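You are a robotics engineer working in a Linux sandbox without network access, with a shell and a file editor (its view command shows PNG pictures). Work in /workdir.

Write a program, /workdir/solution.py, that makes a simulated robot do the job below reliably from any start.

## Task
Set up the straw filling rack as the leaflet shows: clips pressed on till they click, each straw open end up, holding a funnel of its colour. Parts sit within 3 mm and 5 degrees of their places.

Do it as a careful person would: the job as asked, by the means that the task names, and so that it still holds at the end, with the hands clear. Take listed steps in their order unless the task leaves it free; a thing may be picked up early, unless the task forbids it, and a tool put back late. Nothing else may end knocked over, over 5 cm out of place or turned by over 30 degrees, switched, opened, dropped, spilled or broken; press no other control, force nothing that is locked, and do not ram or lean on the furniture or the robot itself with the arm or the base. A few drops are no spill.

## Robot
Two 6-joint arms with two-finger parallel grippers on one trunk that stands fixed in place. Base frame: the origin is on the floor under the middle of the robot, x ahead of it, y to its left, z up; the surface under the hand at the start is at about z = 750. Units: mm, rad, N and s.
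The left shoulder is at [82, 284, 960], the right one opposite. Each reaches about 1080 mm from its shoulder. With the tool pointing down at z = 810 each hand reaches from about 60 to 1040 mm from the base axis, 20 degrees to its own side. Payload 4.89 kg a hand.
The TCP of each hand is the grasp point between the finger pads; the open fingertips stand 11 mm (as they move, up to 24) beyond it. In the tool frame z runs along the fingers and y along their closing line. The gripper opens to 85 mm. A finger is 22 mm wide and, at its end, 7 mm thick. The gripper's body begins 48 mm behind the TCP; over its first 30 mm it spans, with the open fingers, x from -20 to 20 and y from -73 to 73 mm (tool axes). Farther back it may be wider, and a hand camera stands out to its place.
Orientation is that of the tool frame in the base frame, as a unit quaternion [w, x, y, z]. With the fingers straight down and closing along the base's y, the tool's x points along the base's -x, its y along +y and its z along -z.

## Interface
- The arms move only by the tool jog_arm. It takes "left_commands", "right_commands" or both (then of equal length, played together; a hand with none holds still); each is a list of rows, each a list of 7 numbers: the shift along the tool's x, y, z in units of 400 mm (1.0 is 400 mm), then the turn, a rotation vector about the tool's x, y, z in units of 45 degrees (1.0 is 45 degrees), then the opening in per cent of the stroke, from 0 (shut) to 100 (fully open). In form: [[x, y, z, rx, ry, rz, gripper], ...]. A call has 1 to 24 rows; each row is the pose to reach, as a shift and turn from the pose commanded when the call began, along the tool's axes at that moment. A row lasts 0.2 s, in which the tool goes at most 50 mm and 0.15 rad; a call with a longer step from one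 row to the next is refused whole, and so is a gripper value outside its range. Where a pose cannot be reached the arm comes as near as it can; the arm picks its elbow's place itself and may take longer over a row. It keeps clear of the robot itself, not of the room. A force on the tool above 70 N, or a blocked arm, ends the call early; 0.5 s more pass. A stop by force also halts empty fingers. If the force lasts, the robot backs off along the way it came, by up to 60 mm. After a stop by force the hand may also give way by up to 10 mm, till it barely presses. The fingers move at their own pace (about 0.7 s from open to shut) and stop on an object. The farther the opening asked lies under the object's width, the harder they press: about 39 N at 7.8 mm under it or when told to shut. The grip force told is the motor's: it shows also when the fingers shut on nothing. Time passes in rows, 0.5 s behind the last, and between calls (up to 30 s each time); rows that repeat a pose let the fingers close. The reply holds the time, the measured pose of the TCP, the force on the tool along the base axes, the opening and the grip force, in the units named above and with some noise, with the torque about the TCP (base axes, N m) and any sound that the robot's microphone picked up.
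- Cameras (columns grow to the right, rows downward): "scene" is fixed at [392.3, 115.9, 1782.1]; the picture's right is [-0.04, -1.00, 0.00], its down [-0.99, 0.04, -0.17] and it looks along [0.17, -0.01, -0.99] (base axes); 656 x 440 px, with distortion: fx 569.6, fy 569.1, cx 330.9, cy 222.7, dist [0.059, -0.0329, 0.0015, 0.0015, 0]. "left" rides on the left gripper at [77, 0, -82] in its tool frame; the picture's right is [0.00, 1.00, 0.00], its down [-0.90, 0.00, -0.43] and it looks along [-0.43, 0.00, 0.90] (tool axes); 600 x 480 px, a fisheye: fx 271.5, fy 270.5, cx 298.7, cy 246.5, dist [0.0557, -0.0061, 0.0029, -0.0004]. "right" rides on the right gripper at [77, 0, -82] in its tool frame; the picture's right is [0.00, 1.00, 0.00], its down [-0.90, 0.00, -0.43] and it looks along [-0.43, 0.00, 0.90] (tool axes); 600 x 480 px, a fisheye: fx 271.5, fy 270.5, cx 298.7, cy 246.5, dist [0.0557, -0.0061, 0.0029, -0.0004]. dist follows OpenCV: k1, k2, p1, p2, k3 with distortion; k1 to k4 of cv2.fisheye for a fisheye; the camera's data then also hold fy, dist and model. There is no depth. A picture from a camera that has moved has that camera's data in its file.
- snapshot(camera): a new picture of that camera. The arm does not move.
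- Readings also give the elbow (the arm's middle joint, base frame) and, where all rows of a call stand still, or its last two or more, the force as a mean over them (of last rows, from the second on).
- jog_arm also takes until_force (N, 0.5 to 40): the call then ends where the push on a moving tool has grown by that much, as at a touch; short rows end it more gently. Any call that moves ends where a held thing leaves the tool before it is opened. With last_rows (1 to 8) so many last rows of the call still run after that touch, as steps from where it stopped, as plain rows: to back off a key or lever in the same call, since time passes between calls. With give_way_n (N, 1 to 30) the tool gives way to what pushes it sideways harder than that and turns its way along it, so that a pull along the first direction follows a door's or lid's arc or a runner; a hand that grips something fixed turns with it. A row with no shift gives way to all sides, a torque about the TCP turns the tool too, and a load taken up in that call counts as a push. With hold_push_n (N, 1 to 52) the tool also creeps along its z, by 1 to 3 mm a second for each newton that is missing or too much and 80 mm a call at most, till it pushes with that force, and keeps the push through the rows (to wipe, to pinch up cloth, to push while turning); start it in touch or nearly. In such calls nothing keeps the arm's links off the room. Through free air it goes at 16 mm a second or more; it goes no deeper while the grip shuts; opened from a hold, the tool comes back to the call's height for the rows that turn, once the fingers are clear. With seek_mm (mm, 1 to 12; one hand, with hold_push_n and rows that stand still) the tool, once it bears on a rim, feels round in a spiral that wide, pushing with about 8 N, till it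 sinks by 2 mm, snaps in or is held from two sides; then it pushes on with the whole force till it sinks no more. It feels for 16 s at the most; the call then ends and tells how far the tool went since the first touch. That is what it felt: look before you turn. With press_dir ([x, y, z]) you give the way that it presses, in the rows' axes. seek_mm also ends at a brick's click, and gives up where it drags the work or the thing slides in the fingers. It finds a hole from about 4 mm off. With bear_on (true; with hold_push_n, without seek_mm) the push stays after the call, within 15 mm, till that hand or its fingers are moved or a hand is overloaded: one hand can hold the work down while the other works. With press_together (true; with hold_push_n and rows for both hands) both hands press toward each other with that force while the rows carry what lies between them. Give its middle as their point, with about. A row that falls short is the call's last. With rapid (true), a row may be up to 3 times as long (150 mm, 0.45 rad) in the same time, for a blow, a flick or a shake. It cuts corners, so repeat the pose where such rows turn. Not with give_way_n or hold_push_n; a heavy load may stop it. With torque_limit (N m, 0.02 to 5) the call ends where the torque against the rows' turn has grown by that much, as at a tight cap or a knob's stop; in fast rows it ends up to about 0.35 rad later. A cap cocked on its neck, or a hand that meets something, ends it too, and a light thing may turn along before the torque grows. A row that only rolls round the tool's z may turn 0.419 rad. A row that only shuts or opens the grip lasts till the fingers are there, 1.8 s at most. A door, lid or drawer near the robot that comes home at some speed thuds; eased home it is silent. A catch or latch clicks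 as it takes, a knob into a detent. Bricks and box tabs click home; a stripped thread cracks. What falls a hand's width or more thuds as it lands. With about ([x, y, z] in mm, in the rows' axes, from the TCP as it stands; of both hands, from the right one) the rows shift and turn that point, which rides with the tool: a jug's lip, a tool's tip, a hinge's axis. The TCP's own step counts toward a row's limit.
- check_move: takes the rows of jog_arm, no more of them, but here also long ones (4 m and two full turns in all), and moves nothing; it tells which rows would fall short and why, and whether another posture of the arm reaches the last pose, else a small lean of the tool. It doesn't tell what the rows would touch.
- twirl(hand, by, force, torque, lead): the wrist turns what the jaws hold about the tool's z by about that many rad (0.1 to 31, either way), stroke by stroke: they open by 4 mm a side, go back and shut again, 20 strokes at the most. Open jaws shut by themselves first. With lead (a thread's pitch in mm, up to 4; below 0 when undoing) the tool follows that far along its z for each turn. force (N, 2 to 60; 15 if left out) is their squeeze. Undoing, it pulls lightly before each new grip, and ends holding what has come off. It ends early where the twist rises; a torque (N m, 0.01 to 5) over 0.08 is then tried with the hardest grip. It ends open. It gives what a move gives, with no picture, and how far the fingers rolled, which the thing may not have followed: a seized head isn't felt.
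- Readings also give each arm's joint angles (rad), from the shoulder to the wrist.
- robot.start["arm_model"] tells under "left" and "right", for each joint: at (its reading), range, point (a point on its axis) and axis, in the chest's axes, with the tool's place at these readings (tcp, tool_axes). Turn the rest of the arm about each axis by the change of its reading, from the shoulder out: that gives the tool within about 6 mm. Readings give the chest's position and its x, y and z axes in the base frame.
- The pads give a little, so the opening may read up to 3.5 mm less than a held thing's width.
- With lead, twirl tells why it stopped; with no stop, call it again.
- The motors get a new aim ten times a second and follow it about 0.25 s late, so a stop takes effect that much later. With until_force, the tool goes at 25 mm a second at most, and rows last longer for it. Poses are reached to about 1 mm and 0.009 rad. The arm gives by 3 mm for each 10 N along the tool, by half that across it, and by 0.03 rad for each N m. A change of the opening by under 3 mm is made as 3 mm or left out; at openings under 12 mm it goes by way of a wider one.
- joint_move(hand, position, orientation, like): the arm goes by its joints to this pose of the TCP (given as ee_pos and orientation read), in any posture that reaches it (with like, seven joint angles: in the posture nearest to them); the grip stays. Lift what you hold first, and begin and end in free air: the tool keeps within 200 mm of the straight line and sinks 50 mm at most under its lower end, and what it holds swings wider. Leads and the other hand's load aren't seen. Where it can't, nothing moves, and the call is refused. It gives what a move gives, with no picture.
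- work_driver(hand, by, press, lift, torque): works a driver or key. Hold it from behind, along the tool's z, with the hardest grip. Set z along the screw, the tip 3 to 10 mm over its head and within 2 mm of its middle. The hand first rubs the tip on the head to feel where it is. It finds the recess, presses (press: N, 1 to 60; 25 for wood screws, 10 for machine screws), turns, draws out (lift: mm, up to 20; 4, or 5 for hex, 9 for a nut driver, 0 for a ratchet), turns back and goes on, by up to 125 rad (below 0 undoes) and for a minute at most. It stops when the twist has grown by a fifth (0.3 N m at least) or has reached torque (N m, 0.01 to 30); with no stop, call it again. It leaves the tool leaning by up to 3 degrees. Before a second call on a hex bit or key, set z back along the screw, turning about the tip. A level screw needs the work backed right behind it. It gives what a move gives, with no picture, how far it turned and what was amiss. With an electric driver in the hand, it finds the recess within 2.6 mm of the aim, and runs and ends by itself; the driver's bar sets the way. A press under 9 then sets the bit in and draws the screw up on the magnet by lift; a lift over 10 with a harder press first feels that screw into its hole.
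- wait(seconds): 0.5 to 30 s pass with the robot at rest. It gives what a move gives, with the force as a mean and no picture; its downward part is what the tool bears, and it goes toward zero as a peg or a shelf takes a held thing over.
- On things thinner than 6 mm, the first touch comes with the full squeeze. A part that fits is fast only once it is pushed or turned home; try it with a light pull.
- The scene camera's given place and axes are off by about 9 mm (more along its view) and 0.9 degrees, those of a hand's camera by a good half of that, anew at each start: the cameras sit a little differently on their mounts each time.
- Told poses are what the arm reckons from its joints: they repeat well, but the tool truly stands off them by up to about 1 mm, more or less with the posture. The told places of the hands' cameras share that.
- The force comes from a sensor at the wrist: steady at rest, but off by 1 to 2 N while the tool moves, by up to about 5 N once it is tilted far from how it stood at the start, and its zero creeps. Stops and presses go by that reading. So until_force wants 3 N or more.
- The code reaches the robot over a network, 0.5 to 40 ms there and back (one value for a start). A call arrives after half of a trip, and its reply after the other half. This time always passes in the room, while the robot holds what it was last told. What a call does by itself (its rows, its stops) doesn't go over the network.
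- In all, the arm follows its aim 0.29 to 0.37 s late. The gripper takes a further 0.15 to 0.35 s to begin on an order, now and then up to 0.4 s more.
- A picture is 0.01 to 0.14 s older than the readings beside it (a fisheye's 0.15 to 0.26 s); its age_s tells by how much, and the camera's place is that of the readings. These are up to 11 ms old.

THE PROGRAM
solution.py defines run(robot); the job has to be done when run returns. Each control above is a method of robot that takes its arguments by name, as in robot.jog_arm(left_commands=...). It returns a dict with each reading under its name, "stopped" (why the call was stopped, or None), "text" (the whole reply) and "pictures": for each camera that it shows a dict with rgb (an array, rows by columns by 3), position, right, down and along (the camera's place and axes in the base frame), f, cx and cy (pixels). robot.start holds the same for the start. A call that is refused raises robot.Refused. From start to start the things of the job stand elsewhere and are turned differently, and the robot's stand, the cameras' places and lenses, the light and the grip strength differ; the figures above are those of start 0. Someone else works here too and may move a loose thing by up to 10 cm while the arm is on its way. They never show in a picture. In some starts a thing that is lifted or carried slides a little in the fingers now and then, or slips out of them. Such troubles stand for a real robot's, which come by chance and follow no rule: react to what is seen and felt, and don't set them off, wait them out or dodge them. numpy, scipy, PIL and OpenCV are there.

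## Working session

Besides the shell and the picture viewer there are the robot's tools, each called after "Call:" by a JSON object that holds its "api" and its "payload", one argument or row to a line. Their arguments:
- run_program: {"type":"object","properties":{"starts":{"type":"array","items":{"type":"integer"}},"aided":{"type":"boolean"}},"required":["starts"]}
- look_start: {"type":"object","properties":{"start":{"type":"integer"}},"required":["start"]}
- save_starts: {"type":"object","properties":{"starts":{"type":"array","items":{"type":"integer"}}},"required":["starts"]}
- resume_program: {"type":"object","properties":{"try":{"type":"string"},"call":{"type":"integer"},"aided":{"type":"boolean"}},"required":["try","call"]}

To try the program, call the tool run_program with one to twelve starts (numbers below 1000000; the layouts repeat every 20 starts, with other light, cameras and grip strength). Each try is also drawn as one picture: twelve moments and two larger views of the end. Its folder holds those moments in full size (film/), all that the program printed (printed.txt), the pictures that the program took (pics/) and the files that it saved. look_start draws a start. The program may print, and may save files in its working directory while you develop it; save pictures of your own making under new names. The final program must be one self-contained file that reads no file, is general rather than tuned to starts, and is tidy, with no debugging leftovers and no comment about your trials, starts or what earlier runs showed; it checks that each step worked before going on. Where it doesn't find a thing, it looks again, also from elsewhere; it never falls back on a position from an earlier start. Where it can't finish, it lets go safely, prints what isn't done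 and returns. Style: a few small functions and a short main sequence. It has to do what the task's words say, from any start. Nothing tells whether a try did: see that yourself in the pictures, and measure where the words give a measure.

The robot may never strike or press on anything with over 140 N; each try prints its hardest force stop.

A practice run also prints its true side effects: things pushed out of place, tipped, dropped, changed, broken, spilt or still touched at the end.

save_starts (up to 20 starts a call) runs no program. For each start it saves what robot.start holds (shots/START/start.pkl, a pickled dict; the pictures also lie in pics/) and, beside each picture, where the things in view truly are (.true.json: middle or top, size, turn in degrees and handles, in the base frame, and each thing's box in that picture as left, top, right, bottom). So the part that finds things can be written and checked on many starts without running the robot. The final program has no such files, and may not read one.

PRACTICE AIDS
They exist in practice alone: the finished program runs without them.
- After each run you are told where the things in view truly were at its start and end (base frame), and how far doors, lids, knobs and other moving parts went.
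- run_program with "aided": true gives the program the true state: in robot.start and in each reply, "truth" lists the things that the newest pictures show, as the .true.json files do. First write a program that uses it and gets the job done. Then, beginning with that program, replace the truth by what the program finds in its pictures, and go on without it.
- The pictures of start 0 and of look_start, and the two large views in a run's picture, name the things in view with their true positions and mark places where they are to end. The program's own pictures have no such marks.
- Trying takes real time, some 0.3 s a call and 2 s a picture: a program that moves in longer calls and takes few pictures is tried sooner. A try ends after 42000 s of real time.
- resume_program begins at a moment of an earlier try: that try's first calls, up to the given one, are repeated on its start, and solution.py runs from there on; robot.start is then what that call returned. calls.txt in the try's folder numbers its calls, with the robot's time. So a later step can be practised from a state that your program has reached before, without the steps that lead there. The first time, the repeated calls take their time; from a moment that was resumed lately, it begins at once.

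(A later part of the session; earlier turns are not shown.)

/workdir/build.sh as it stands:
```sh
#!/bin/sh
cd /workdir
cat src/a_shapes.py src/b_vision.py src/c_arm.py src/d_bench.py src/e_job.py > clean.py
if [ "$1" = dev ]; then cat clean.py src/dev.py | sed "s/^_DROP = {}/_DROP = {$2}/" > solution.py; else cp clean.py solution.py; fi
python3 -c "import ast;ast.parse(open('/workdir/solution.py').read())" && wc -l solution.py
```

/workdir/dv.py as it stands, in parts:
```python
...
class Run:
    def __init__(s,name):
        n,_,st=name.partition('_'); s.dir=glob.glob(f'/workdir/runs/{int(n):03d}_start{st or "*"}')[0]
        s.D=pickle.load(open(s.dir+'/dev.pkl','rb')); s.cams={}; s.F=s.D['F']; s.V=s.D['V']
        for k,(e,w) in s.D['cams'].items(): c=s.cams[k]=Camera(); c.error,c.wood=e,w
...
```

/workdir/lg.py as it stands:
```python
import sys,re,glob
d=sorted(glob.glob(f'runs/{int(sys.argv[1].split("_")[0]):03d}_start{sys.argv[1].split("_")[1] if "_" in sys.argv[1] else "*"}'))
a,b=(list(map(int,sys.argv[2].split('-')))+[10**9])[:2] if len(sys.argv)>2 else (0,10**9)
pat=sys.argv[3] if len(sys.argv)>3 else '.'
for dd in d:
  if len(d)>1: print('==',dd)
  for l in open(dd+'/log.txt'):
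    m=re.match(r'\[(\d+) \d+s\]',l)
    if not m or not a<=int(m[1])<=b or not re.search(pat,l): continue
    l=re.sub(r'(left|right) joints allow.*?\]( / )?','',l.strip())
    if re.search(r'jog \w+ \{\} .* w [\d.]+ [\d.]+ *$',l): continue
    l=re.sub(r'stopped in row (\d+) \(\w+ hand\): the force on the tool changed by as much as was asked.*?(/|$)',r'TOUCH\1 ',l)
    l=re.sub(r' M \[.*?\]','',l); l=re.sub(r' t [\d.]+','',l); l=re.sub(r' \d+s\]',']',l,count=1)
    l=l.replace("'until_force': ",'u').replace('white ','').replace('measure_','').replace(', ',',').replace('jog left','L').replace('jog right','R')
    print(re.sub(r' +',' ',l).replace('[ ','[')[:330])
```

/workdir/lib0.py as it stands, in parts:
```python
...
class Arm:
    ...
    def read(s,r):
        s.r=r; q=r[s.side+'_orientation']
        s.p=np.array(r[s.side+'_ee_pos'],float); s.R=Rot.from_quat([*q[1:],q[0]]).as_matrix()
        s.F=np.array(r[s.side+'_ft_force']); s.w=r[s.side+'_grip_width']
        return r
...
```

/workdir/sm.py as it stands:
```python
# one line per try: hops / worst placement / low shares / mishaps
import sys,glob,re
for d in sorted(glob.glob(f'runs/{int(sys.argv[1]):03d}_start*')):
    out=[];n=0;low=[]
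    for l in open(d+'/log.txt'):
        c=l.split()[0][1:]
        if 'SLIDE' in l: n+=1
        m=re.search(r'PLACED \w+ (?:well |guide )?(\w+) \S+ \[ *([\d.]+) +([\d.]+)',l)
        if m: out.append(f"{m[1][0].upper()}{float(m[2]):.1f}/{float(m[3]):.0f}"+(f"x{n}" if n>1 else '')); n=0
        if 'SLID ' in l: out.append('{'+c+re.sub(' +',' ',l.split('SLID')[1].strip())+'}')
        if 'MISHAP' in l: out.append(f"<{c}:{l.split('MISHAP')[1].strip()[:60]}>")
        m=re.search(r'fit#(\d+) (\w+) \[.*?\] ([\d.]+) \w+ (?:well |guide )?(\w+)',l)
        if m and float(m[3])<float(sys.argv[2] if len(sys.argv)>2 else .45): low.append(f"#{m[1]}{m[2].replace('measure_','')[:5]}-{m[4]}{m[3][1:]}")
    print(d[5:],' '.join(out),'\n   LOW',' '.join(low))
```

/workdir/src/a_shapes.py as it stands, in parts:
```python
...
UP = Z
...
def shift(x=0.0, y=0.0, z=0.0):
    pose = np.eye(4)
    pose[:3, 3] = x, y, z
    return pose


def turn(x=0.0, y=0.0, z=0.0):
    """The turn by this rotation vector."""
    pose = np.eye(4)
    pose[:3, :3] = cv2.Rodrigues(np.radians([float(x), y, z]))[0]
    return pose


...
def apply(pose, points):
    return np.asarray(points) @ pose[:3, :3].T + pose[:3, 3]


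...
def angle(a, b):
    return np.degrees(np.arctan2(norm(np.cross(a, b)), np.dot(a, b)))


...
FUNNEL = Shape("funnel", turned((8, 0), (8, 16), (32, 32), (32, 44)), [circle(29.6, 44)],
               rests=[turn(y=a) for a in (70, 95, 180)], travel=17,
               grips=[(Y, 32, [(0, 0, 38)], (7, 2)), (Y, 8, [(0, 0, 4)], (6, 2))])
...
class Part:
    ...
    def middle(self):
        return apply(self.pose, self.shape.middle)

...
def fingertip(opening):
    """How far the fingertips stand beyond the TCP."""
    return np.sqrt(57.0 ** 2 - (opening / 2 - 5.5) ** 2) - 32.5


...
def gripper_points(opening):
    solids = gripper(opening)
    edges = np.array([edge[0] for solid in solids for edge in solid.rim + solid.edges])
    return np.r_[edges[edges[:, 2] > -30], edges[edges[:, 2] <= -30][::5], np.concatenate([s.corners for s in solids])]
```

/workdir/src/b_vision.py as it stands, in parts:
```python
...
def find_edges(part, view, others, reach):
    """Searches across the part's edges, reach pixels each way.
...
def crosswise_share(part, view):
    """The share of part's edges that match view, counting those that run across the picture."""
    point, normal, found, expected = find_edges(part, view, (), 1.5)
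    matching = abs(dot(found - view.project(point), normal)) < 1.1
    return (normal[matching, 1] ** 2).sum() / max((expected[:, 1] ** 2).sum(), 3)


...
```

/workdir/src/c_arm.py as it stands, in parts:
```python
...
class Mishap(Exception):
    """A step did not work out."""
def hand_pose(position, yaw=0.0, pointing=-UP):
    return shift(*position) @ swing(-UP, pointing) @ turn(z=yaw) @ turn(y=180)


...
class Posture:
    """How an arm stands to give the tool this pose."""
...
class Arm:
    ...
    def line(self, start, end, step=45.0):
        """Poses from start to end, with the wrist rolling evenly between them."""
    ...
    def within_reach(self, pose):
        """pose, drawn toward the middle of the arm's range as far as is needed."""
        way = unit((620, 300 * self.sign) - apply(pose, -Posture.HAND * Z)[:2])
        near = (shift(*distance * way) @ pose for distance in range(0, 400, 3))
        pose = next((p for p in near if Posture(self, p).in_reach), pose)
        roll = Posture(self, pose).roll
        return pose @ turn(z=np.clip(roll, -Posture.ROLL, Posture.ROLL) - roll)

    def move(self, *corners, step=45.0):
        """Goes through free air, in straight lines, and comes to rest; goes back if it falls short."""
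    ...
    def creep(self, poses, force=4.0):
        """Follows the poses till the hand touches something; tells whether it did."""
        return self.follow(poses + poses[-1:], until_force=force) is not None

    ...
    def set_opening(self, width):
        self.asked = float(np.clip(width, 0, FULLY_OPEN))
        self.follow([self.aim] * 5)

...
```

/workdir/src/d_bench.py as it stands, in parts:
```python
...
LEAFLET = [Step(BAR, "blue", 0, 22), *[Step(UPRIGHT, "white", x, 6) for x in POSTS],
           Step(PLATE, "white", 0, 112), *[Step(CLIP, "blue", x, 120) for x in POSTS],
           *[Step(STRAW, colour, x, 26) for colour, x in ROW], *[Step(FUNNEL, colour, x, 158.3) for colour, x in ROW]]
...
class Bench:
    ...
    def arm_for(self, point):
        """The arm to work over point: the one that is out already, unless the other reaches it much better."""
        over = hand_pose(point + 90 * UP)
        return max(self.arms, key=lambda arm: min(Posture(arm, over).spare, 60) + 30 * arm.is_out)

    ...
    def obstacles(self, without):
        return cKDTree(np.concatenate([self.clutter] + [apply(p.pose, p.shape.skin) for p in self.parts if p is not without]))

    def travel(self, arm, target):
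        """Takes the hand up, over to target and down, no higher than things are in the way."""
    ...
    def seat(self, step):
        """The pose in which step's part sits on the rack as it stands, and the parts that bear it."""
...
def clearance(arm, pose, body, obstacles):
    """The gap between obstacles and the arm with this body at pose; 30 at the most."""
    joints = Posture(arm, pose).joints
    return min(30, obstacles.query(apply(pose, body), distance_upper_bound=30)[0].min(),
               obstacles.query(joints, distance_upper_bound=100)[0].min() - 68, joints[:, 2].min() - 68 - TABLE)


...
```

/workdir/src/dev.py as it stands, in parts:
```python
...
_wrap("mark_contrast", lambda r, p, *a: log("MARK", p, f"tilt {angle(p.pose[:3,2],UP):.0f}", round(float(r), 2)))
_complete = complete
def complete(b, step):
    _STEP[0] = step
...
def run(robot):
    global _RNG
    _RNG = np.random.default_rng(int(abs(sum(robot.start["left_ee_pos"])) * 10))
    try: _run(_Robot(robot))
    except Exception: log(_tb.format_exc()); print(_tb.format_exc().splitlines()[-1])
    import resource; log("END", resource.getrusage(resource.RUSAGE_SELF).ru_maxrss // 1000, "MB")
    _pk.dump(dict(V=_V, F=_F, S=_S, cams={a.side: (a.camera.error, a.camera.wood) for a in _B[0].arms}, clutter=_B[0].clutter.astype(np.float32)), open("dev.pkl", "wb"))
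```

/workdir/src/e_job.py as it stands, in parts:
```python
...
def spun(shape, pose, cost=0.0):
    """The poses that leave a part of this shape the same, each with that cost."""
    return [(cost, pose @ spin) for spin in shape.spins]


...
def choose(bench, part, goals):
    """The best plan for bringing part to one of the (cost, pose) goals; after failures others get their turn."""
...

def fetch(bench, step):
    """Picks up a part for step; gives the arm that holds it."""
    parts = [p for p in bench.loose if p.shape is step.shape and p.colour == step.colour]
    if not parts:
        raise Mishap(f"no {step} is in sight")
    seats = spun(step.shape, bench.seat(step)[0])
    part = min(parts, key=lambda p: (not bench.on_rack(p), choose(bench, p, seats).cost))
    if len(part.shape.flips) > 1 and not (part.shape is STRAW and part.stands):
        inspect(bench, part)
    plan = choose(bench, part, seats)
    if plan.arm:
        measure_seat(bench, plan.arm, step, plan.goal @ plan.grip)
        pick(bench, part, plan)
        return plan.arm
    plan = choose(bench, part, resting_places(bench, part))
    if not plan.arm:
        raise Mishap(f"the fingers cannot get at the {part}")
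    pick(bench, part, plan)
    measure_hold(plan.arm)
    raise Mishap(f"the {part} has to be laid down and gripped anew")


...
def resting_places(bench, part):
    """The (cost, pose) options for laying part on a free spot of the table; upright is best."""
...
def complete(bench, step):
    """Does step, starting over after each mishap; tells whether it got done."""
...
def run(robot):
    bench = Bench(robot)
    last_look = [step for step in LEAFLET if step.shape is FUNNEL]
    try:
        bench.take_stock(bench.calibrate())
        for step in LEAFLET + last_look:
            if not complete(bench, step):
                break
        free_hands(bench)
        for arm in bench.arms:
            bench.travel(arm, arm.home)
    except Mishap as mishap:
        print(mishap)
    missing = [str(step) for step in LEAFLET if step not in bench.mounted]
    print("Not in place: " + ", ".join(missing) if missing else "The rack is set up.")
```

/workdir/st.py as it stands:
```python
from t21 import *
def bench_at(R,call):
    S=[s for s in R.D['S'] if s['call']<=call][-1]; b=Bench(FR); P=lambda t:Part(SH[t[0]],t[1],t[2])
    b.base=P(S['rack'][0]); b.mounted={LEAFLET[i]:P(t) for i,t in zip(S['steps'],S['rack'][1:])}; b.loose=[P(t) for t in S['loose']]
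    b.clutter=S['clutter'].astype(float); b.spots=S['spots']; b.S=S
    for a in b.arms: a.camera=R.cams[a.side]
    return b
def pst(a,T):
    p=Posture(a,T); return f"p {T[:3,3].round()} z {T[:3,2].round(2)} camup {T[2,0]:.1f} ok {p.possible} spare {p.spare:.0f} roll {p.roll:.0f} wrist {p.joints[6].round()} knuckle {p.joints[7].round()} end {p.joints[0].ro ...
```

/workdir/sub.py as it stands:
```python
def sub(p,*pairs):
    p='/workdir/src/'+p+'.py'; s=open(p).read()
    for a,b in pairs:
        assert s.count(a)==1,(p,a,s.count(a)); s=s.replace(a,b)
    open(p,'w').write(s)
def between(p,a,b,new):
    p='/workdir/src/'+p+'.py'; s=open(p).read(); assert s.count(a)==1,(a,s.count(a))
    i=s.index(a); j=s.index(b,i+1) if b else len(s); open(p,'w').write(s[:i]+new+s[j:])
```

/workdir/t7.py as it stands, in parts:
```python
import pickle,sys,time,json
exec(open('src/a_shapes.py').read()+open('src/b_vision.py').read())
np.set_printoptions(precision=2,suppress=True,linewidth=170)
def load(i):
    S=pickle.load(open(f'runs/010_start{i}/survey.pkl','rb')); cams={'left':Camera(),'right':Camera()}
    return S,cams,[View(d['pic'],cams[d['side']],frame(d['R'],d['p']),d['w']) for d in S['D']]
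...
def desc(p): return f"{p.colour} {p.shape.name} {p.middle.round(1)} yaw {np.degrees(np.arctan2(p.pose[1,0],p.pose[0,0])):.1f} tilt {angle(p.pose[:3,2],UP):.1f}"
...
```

Call:
{"api": "run_program", "payload": {
  "starts": [32,35,36,41,27],
  "aided": true
}}

```text
start 32: the program ran to its end; ended at 1511 s after 734 calls; force stops 0; side effects: none; picture: runs/020_start32/film.png
truly, at the start (base frame, mm): filling rack base middle [557.0, 99.0, 767.0], turned -95.0 degrees; well bar middle [681.0, 38.0, 772.0], turned -83.0 degrees; guide plate middle [740.0, 100.0, 768.0], turned -88.0 degrees; white upright middle [715.0, 381.0, 820.0], turned -120.0 degrees; white upright middle [690.0, 338.0, 820.0], turned -120.0 degrees; red straw middle [479.0, 354.0, 832.0], turned -119.0 degrees; red funnel middle [520.0, -266.0, 772.0], turned 142.0 degrees; red straw middle [460.0, 410.0, 832.0], turned -119.0 degrees; red funnel middle [435.0, 221.0, 772.0], turned -4.0 degrees; yellow straw middle [422.0, 340.0, 832.0], turned -119.0 degrees; yellow funnel middle [390.0, -21.0, 772.0], turned -68.0 degrees; yellow straw middle [499.0, 389.0, 832.0], turned -119.0 degrees; yellow funnel middle [763.0, -140.0, 772.0], turned -51.0 degrees; green straw middle [441.0, 375.0, 832.0], turned -119.0 degrees; green funnel middle [685.0, -232.0, 772.0], turned -163.0 degrees; green straw middle [460.0, 319.0, 832.0], turned -119.0 degrees
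truly, at the end (base frame, mm): filling rack base middle [557.0, 99.0, 767.0], turned -95.0 degrees; well bar middle [557.0, 98.0, 781.0], turned -95.0 degrees; guide plate middle [557.0, 98.0, 866.0], turned -95.0 degrees; white upright middle [568.0, 230.0, 819.0], turned -94.0 degrees; white upright middle [546.0, -33.0, 819.0], turned 85.0 degrees; red straw middle [561.0, 155.0, 851.0], turned 76.0 degrees; red funnel middle [561.0, 155.0, 930.0], turned -126.0 degrees; red straw middle [565.0, 193.0, 851.0], turned 126.0 degrees; red funnel middle [564.0, 193.0, 930.0], turned -40.0 degrees; yellow straw middle [555.0, 79.0, 851.0], turned 144.0 degrees; yellow funnel middle [558.0, 118.0, 930.0], turned -126.0 degrees; yellow straw middle [558.0, 117.0, 851.0], turned 123.0 degrees; yellow funnel middle [556.0, 79.0, 930.0], turned 17.0 degrees; green straw middle [549.0, 4.0, 851.0], turned 45.0 degrees; green funnel middle [548.0, 4.0, 930.0], turned 145.0 degrees; green straw middle [552.0, 41.0, 851.0], turned -131.0 degrees
The rack is set up.

start 35: the program ran to its end; ended at 2023 s after 963 calls; force stops 0; side effects: none; picture: runs/020_start35/film.png
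truly, at the start (base frame, mm): filling rack base middle [645.0, 138.0, 767.0], turned -86.0 degrees; well bar middle [729.0, 172.0, 759.0], turned -93.0 degrees; guide plate middle [850.0, 129.0, 768.0], turned -92.0 degrees; white upright middle [828.0, 435.0, 820.0], turned -66.0 degrees; white upright middle [849.0, 389.0, 820.0], turned -66.0 degrees; red straw middle [682.0, 385.0, 832.0], turned -73.0 degrees; red funnel middle [552.0, -161.0, 772.0], turned -178.0 degrees; red straw middle [628.0, 410.0, 832.0], turned -73.0 degrees; red funnel middle [850.0, -152.0, 772.0], turned 33.0 degrees; yellow straw middle [651.0, 334.0, 832.0], turned -73.0 degrees; yellow funnel middle [540.0, -14.0, 772.0], turned -149.0 degrees; yellow straw middle [670.0, 423.0, 832.0], turned -73.0 degrees; yellow funnel middle [942.0, -264.0, 772.0], turned -45.0 degrees; green straw middle [640.0, 372.0, 832.0], turned -73.0 degrees; green funnel middle [693.0, -142.0, 761.0], turned 147.0 degrees; green straw middle [693.0, 346.0, 832.0], turned -73.0 degrees
truly, at the end (base frame, mm): filling rack base middle [645.0, 138.0, 767.0], turned -86.0 degrees; well bar middle [645.0, 138.0, 781.0], turned -86.0 degrees; guide plate middle [645.0, 138.0, 866.0], turned -86.0 degrees; white upright middle [635.0, 270.0, 819.0], turned 95.0 degrees; white upright middle [655.0, 7.0, 819.0], turned 94.0 degrees; red straw middle [640.0, 194.0, 851.0], turned 158.0 degrees; red funnel middle [638.0, 232.0, 930.0], turned 159.0 degrees; red straw middle [638.0, 232.0, 851.0], turned -172.0 degrees; red funnel middle [641.0, 194.0, 930.0], turned 163.0 degrees; yellow straw middle [646.0, 118.0, 851.0], turned -149.0 degrees; yellow funnel middle [643.0, 156.0, 930.0], turned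 154.0 degrees; yellow straw middle [643.0, 156.0, 851.0], turned -150.0 degrees; yellow funnel middle [646.0, 118.0, 930.0], turned 53.0 degrees; green straw middle [649.0, 80.0, 851.0], turned 139.0 degrees; green funnel middle [652.0, 43.0, 930.0], turned 26.0 degrees; green straw middle [652.0, 43.0, 851.0], turned -160.0 degrees
the blue clip does not go into its place
The rack is set up.

start 36: the program ran to its end; ended at 1444 s after 721 calls; force stops 0; side effects: none; picture: runs/020_start36/film.png
truly, at the start (base frame, mm): filling rack base middle [490.0, 129.0, 767.0], turned -18.0 degrees; well bar middle [683.0, 76.0, 773.0], turned -90.0 degrees; guide plate middle [761.0, 76.0, 768.0], turned -90.0 degrees; white upright middle [710.0, 321.0, 820.0], turned -89.0 degrees; white upright middle [711.0, 271.0, 820.0], turned -89.0 degrees; red straw middle [566.0, 341.0, 832.0], turned -121.0 degrees; red funnel middle [404.0, -45.0, 772.0], turned -62.0 degrees; red straw middle [549.0, 398.0, 832.0], turned -121.0 degrees; red funnel middle [678.0, -89.0, 772.0], turned 42.0 degrees; yellow straw middle [508.0, 330.0, 832.0], turned -121.0 degrees; yellow funnel middle [533.0, -88.0, 772.0], turned 42.0 degrees; yellow straw middle [587.0, 376.0, 832.0], turned -121.0 degrees; yellow funnel middle [707.0, -297.0, 772.0], turned 69.0 degrees; green straw middle [528.0, 364.0, 832.0], turned -121.0 degrees; green funnel middle [487.0, -190.0, 772.0], turned 120.0 degrees; green straw middle [546.0, 307.0, 832.0], turned -121.0 degrees
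truly, at the end (base frame, mm): filling rack base middle [490.0, 129.0, 767.0], turned -18.0 degrees; well bar middle [490.0, 129.0, 781.0], turned -18.0 degrees; guide plate middle [490.0, 128.0, 866.0], turned -18.0 degrees; white upright middle [615.0, 88.0, 819.0], turned 162.0 degrees; white upright middle [364.0, 170.0, 819.0], turned -18.0 degrees; red straw middle [400.0, 158.0, 851.0], turned 168.0 degrees; red funnel middle [400.0, 158.0, 930.0], turned -35.0 degrees; red straw middle [436.0, 146.0, 851.0], turned -108.0 degrees; red funnel middle [436.0, 146.0, 930.0], turned 60.0 degrees; yellow straw middle [508.0, 123.0, 851.0], turned -152.0 degrees; yellow funnel middle [471.0, 135.0, 930.0], turned 64.0 degrees; yellow straw middle [472.0, 135.0, 851.0], turned -145.0 degrees; yellow funnel middle [507.0, 123.0, 930.0], turned 64.0 degrees; green straw middle [580.0, 99.0, 851.0], turned 145.0 degrees; green funnel middle [545.0, 111.0, 930.0], turned 138.0 degrees; green straw middle [545.0, 111.0, 851.0], turned -129.0 degrees
The rack is set up.

start 41: the program ran to its end; ended at 1527 s after 740 calls; force stops 0; side effects: none; picture: runs/020_start41/film.png
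truly, at the start (base frame, mm): filling rack base middle [596.0, 103.0, 767.0], turned 107.0 degrees; well bar middle [760.0, 128.0, 773.0], turned -88.0 degrees; guide plate middle [837.0, 130.0, 768.0], turned -88.0 degrees; white upright middle [801.0, 385.0, 820.0], turned -94.0 degrees; white upright middle [798.0, 335.0, 820.0], turned -94.0 degrees; red straw middle [592.0, 382.0, 832.0], turned -61.0 degrees; red funnel middle [853.0, -190.0, 772.0], turned 170.0 degrees; red straw middle [534.0, 396.0, 832.0], turned -61.0 degrees; red funnel middle [441.0, -92.0, 772.0], turned 141.0 degrees; yellow straw middle [573.0, 326.0, 832.0], turned -61.0 degrees; yellow funnel middle [533.0, -267.0, 772.0], turned -51.0 degrees; yellow straw middle [572.0, 417.0, 832.0], turned -61.0 degrees; yellow funnel middle [489.0, -180.0, 772.0], turned 89.0 degrees; green straw middle [553.0, 361.0, 832.0], turned -61.0 degrees; green funnel middle [846.0, -65.0, 772.0], turned -22.0 degrees; green straw middle [611.0, 347.0, 832.0], turned -61.0 degrees
truly, at the end (base frame, mm): filling rack base middle [596.0, 103.0, 767.0], turned 107.0 degrees; well bar middle [596.0, 103.0, 781.0], turned 107.0 degrees; guide plate middle [596.0, 103.0, 866.0], turned -73.0 degrees; white upright middle [635.0, -23.0, 819.0], turned 107.0 degrees; white upright middle [557.0, 230.0, 819.0], turned 107.0 degrees; red straw middle [580.0, 157.0, 851.0], turned -124.0 degrees; red funnel middle [580.0, 157.0, 930.0], turned -87.0 degrees; red straw middle [569.0, 193.0, 851.0], turned -116.0 degrees; red funnel middle [569.0, 193.0, 930.0], turned 136.0 degrees; yellow straw middle [602.0, 84.0, 851.0], turned 178.0 degrees; yellow funnel middle [602.0, 84.0, 930.0], turned 58.0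 degrees; yellow straw middle [590.0, 121.0, 851.0], turned 145.0 degrees; yellow funnel middle [591.0, 121.0, 930.0], turned 56.0 degrees; green straw middle [623.0, 12.0, 851.0], turned -118.0 degrees; green funnel middle [613.0, 48.0, 930.0], turned 75.0 degrees; green straw middle [613.0, 48.0, 851.0], turned -120.0 degrees
The rack is set up.

start 27: the program ran to its end; ended at 1718 s after 828 calls; force stops 0; side effects: none; picture: runs/020_start27/film.png
truly, at the start (base frame, mm): filling rack base middle [595.0, 146.0, 767.0], turned -116.0 degrees; well bar middle [750.0, 148.0, 773.0], turned -96.0 degrees; guide plate middle [827.0, 139.0, 768.0], turned -96.0 degrees; white upright middle [798.0, 426.0, 820.0], turned -99.0 degrees; white upright middle [790.0, 376.0, 820.0], turned -99.0 degrees; red straw middle [619.0, 419.0, 832.0], turned -122.0 degrees; red funnel middle [742.0, -13.0, 772.0], turned -15.0 degrees; red straw middle [603.0, 476.0, 832.0], turned -122.0 degrees; red funnel middle [642.0, -215.0, 772.0], turned 27.0 degrees; yellow straw middle [561.0, 409.0, 832.0], turned -122.0 degrees; yellow funnel middle [826.0, -211.0, 772.0], turned 79.0 degrees; yellow straw middle [640.0, 453.0, 832.0], turned -122.0 degrees; yellow funnel middle [740.0, -86.0, 772.0], turned -30.0 degrees; green straw middle [582.0, 442.0, 832.0], turned -122.0 degrees; green funnel middle [831.0, -103.0, 772.0], turned 32.0 degrees; green straw middle [598.0, 385.0, 832.0], turned -122.0 degrees
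truly, at the end (base frame, mm): filling rack base middle [595.0, 146.0, 767.0], turned -116.0 degrees; well bar middle [595.0, 146.0, 781.0], turned -116.0 degrees; guide plate middle [596.0, 146.0, 866.0], turned 64.0 degrees; white upright middle [653.0, 264.0, 819.0], turned -116.0 degrees; white upright middle [537.0, 27.0, 819.0], turned -116.0 degrees; red straw middle [621.0, 197.0, 851.0], turned -164.0 degrees; red funnel middle [637.0, 231.0, 930.0], turned 48.0 degrees; red straw middle [637.0, 231.0, 851.0], turned -82.0 degrees; red funnel middle [621.0, 196.0, 930.0], turned 138.0 degrees; yellow straw middle [587.0, 129.0, 851.0], turned -174.0 degrees; yellow funnel middle [587.0, 129.0, 930.0], turned -125.0 degrees; yellow straw middle [604.0, 163.0, 851.0], turned -106.0 degrees; yellow funnel middle [604.0, 163.0, 930.0], turned 25.0 degrees; green straw middle [570.0, 94.0, 851.0], turned -153.0 degrees; green funnel middle [553.0, 60.0, 930.0], turned 81.0 degrees; green straw middle [553.0, 60.0, 851.0], turned 74.0 degrees
the yellow funnel is not where it was
the fingers cannot get at the yellow funnel
The rack is set up.
```

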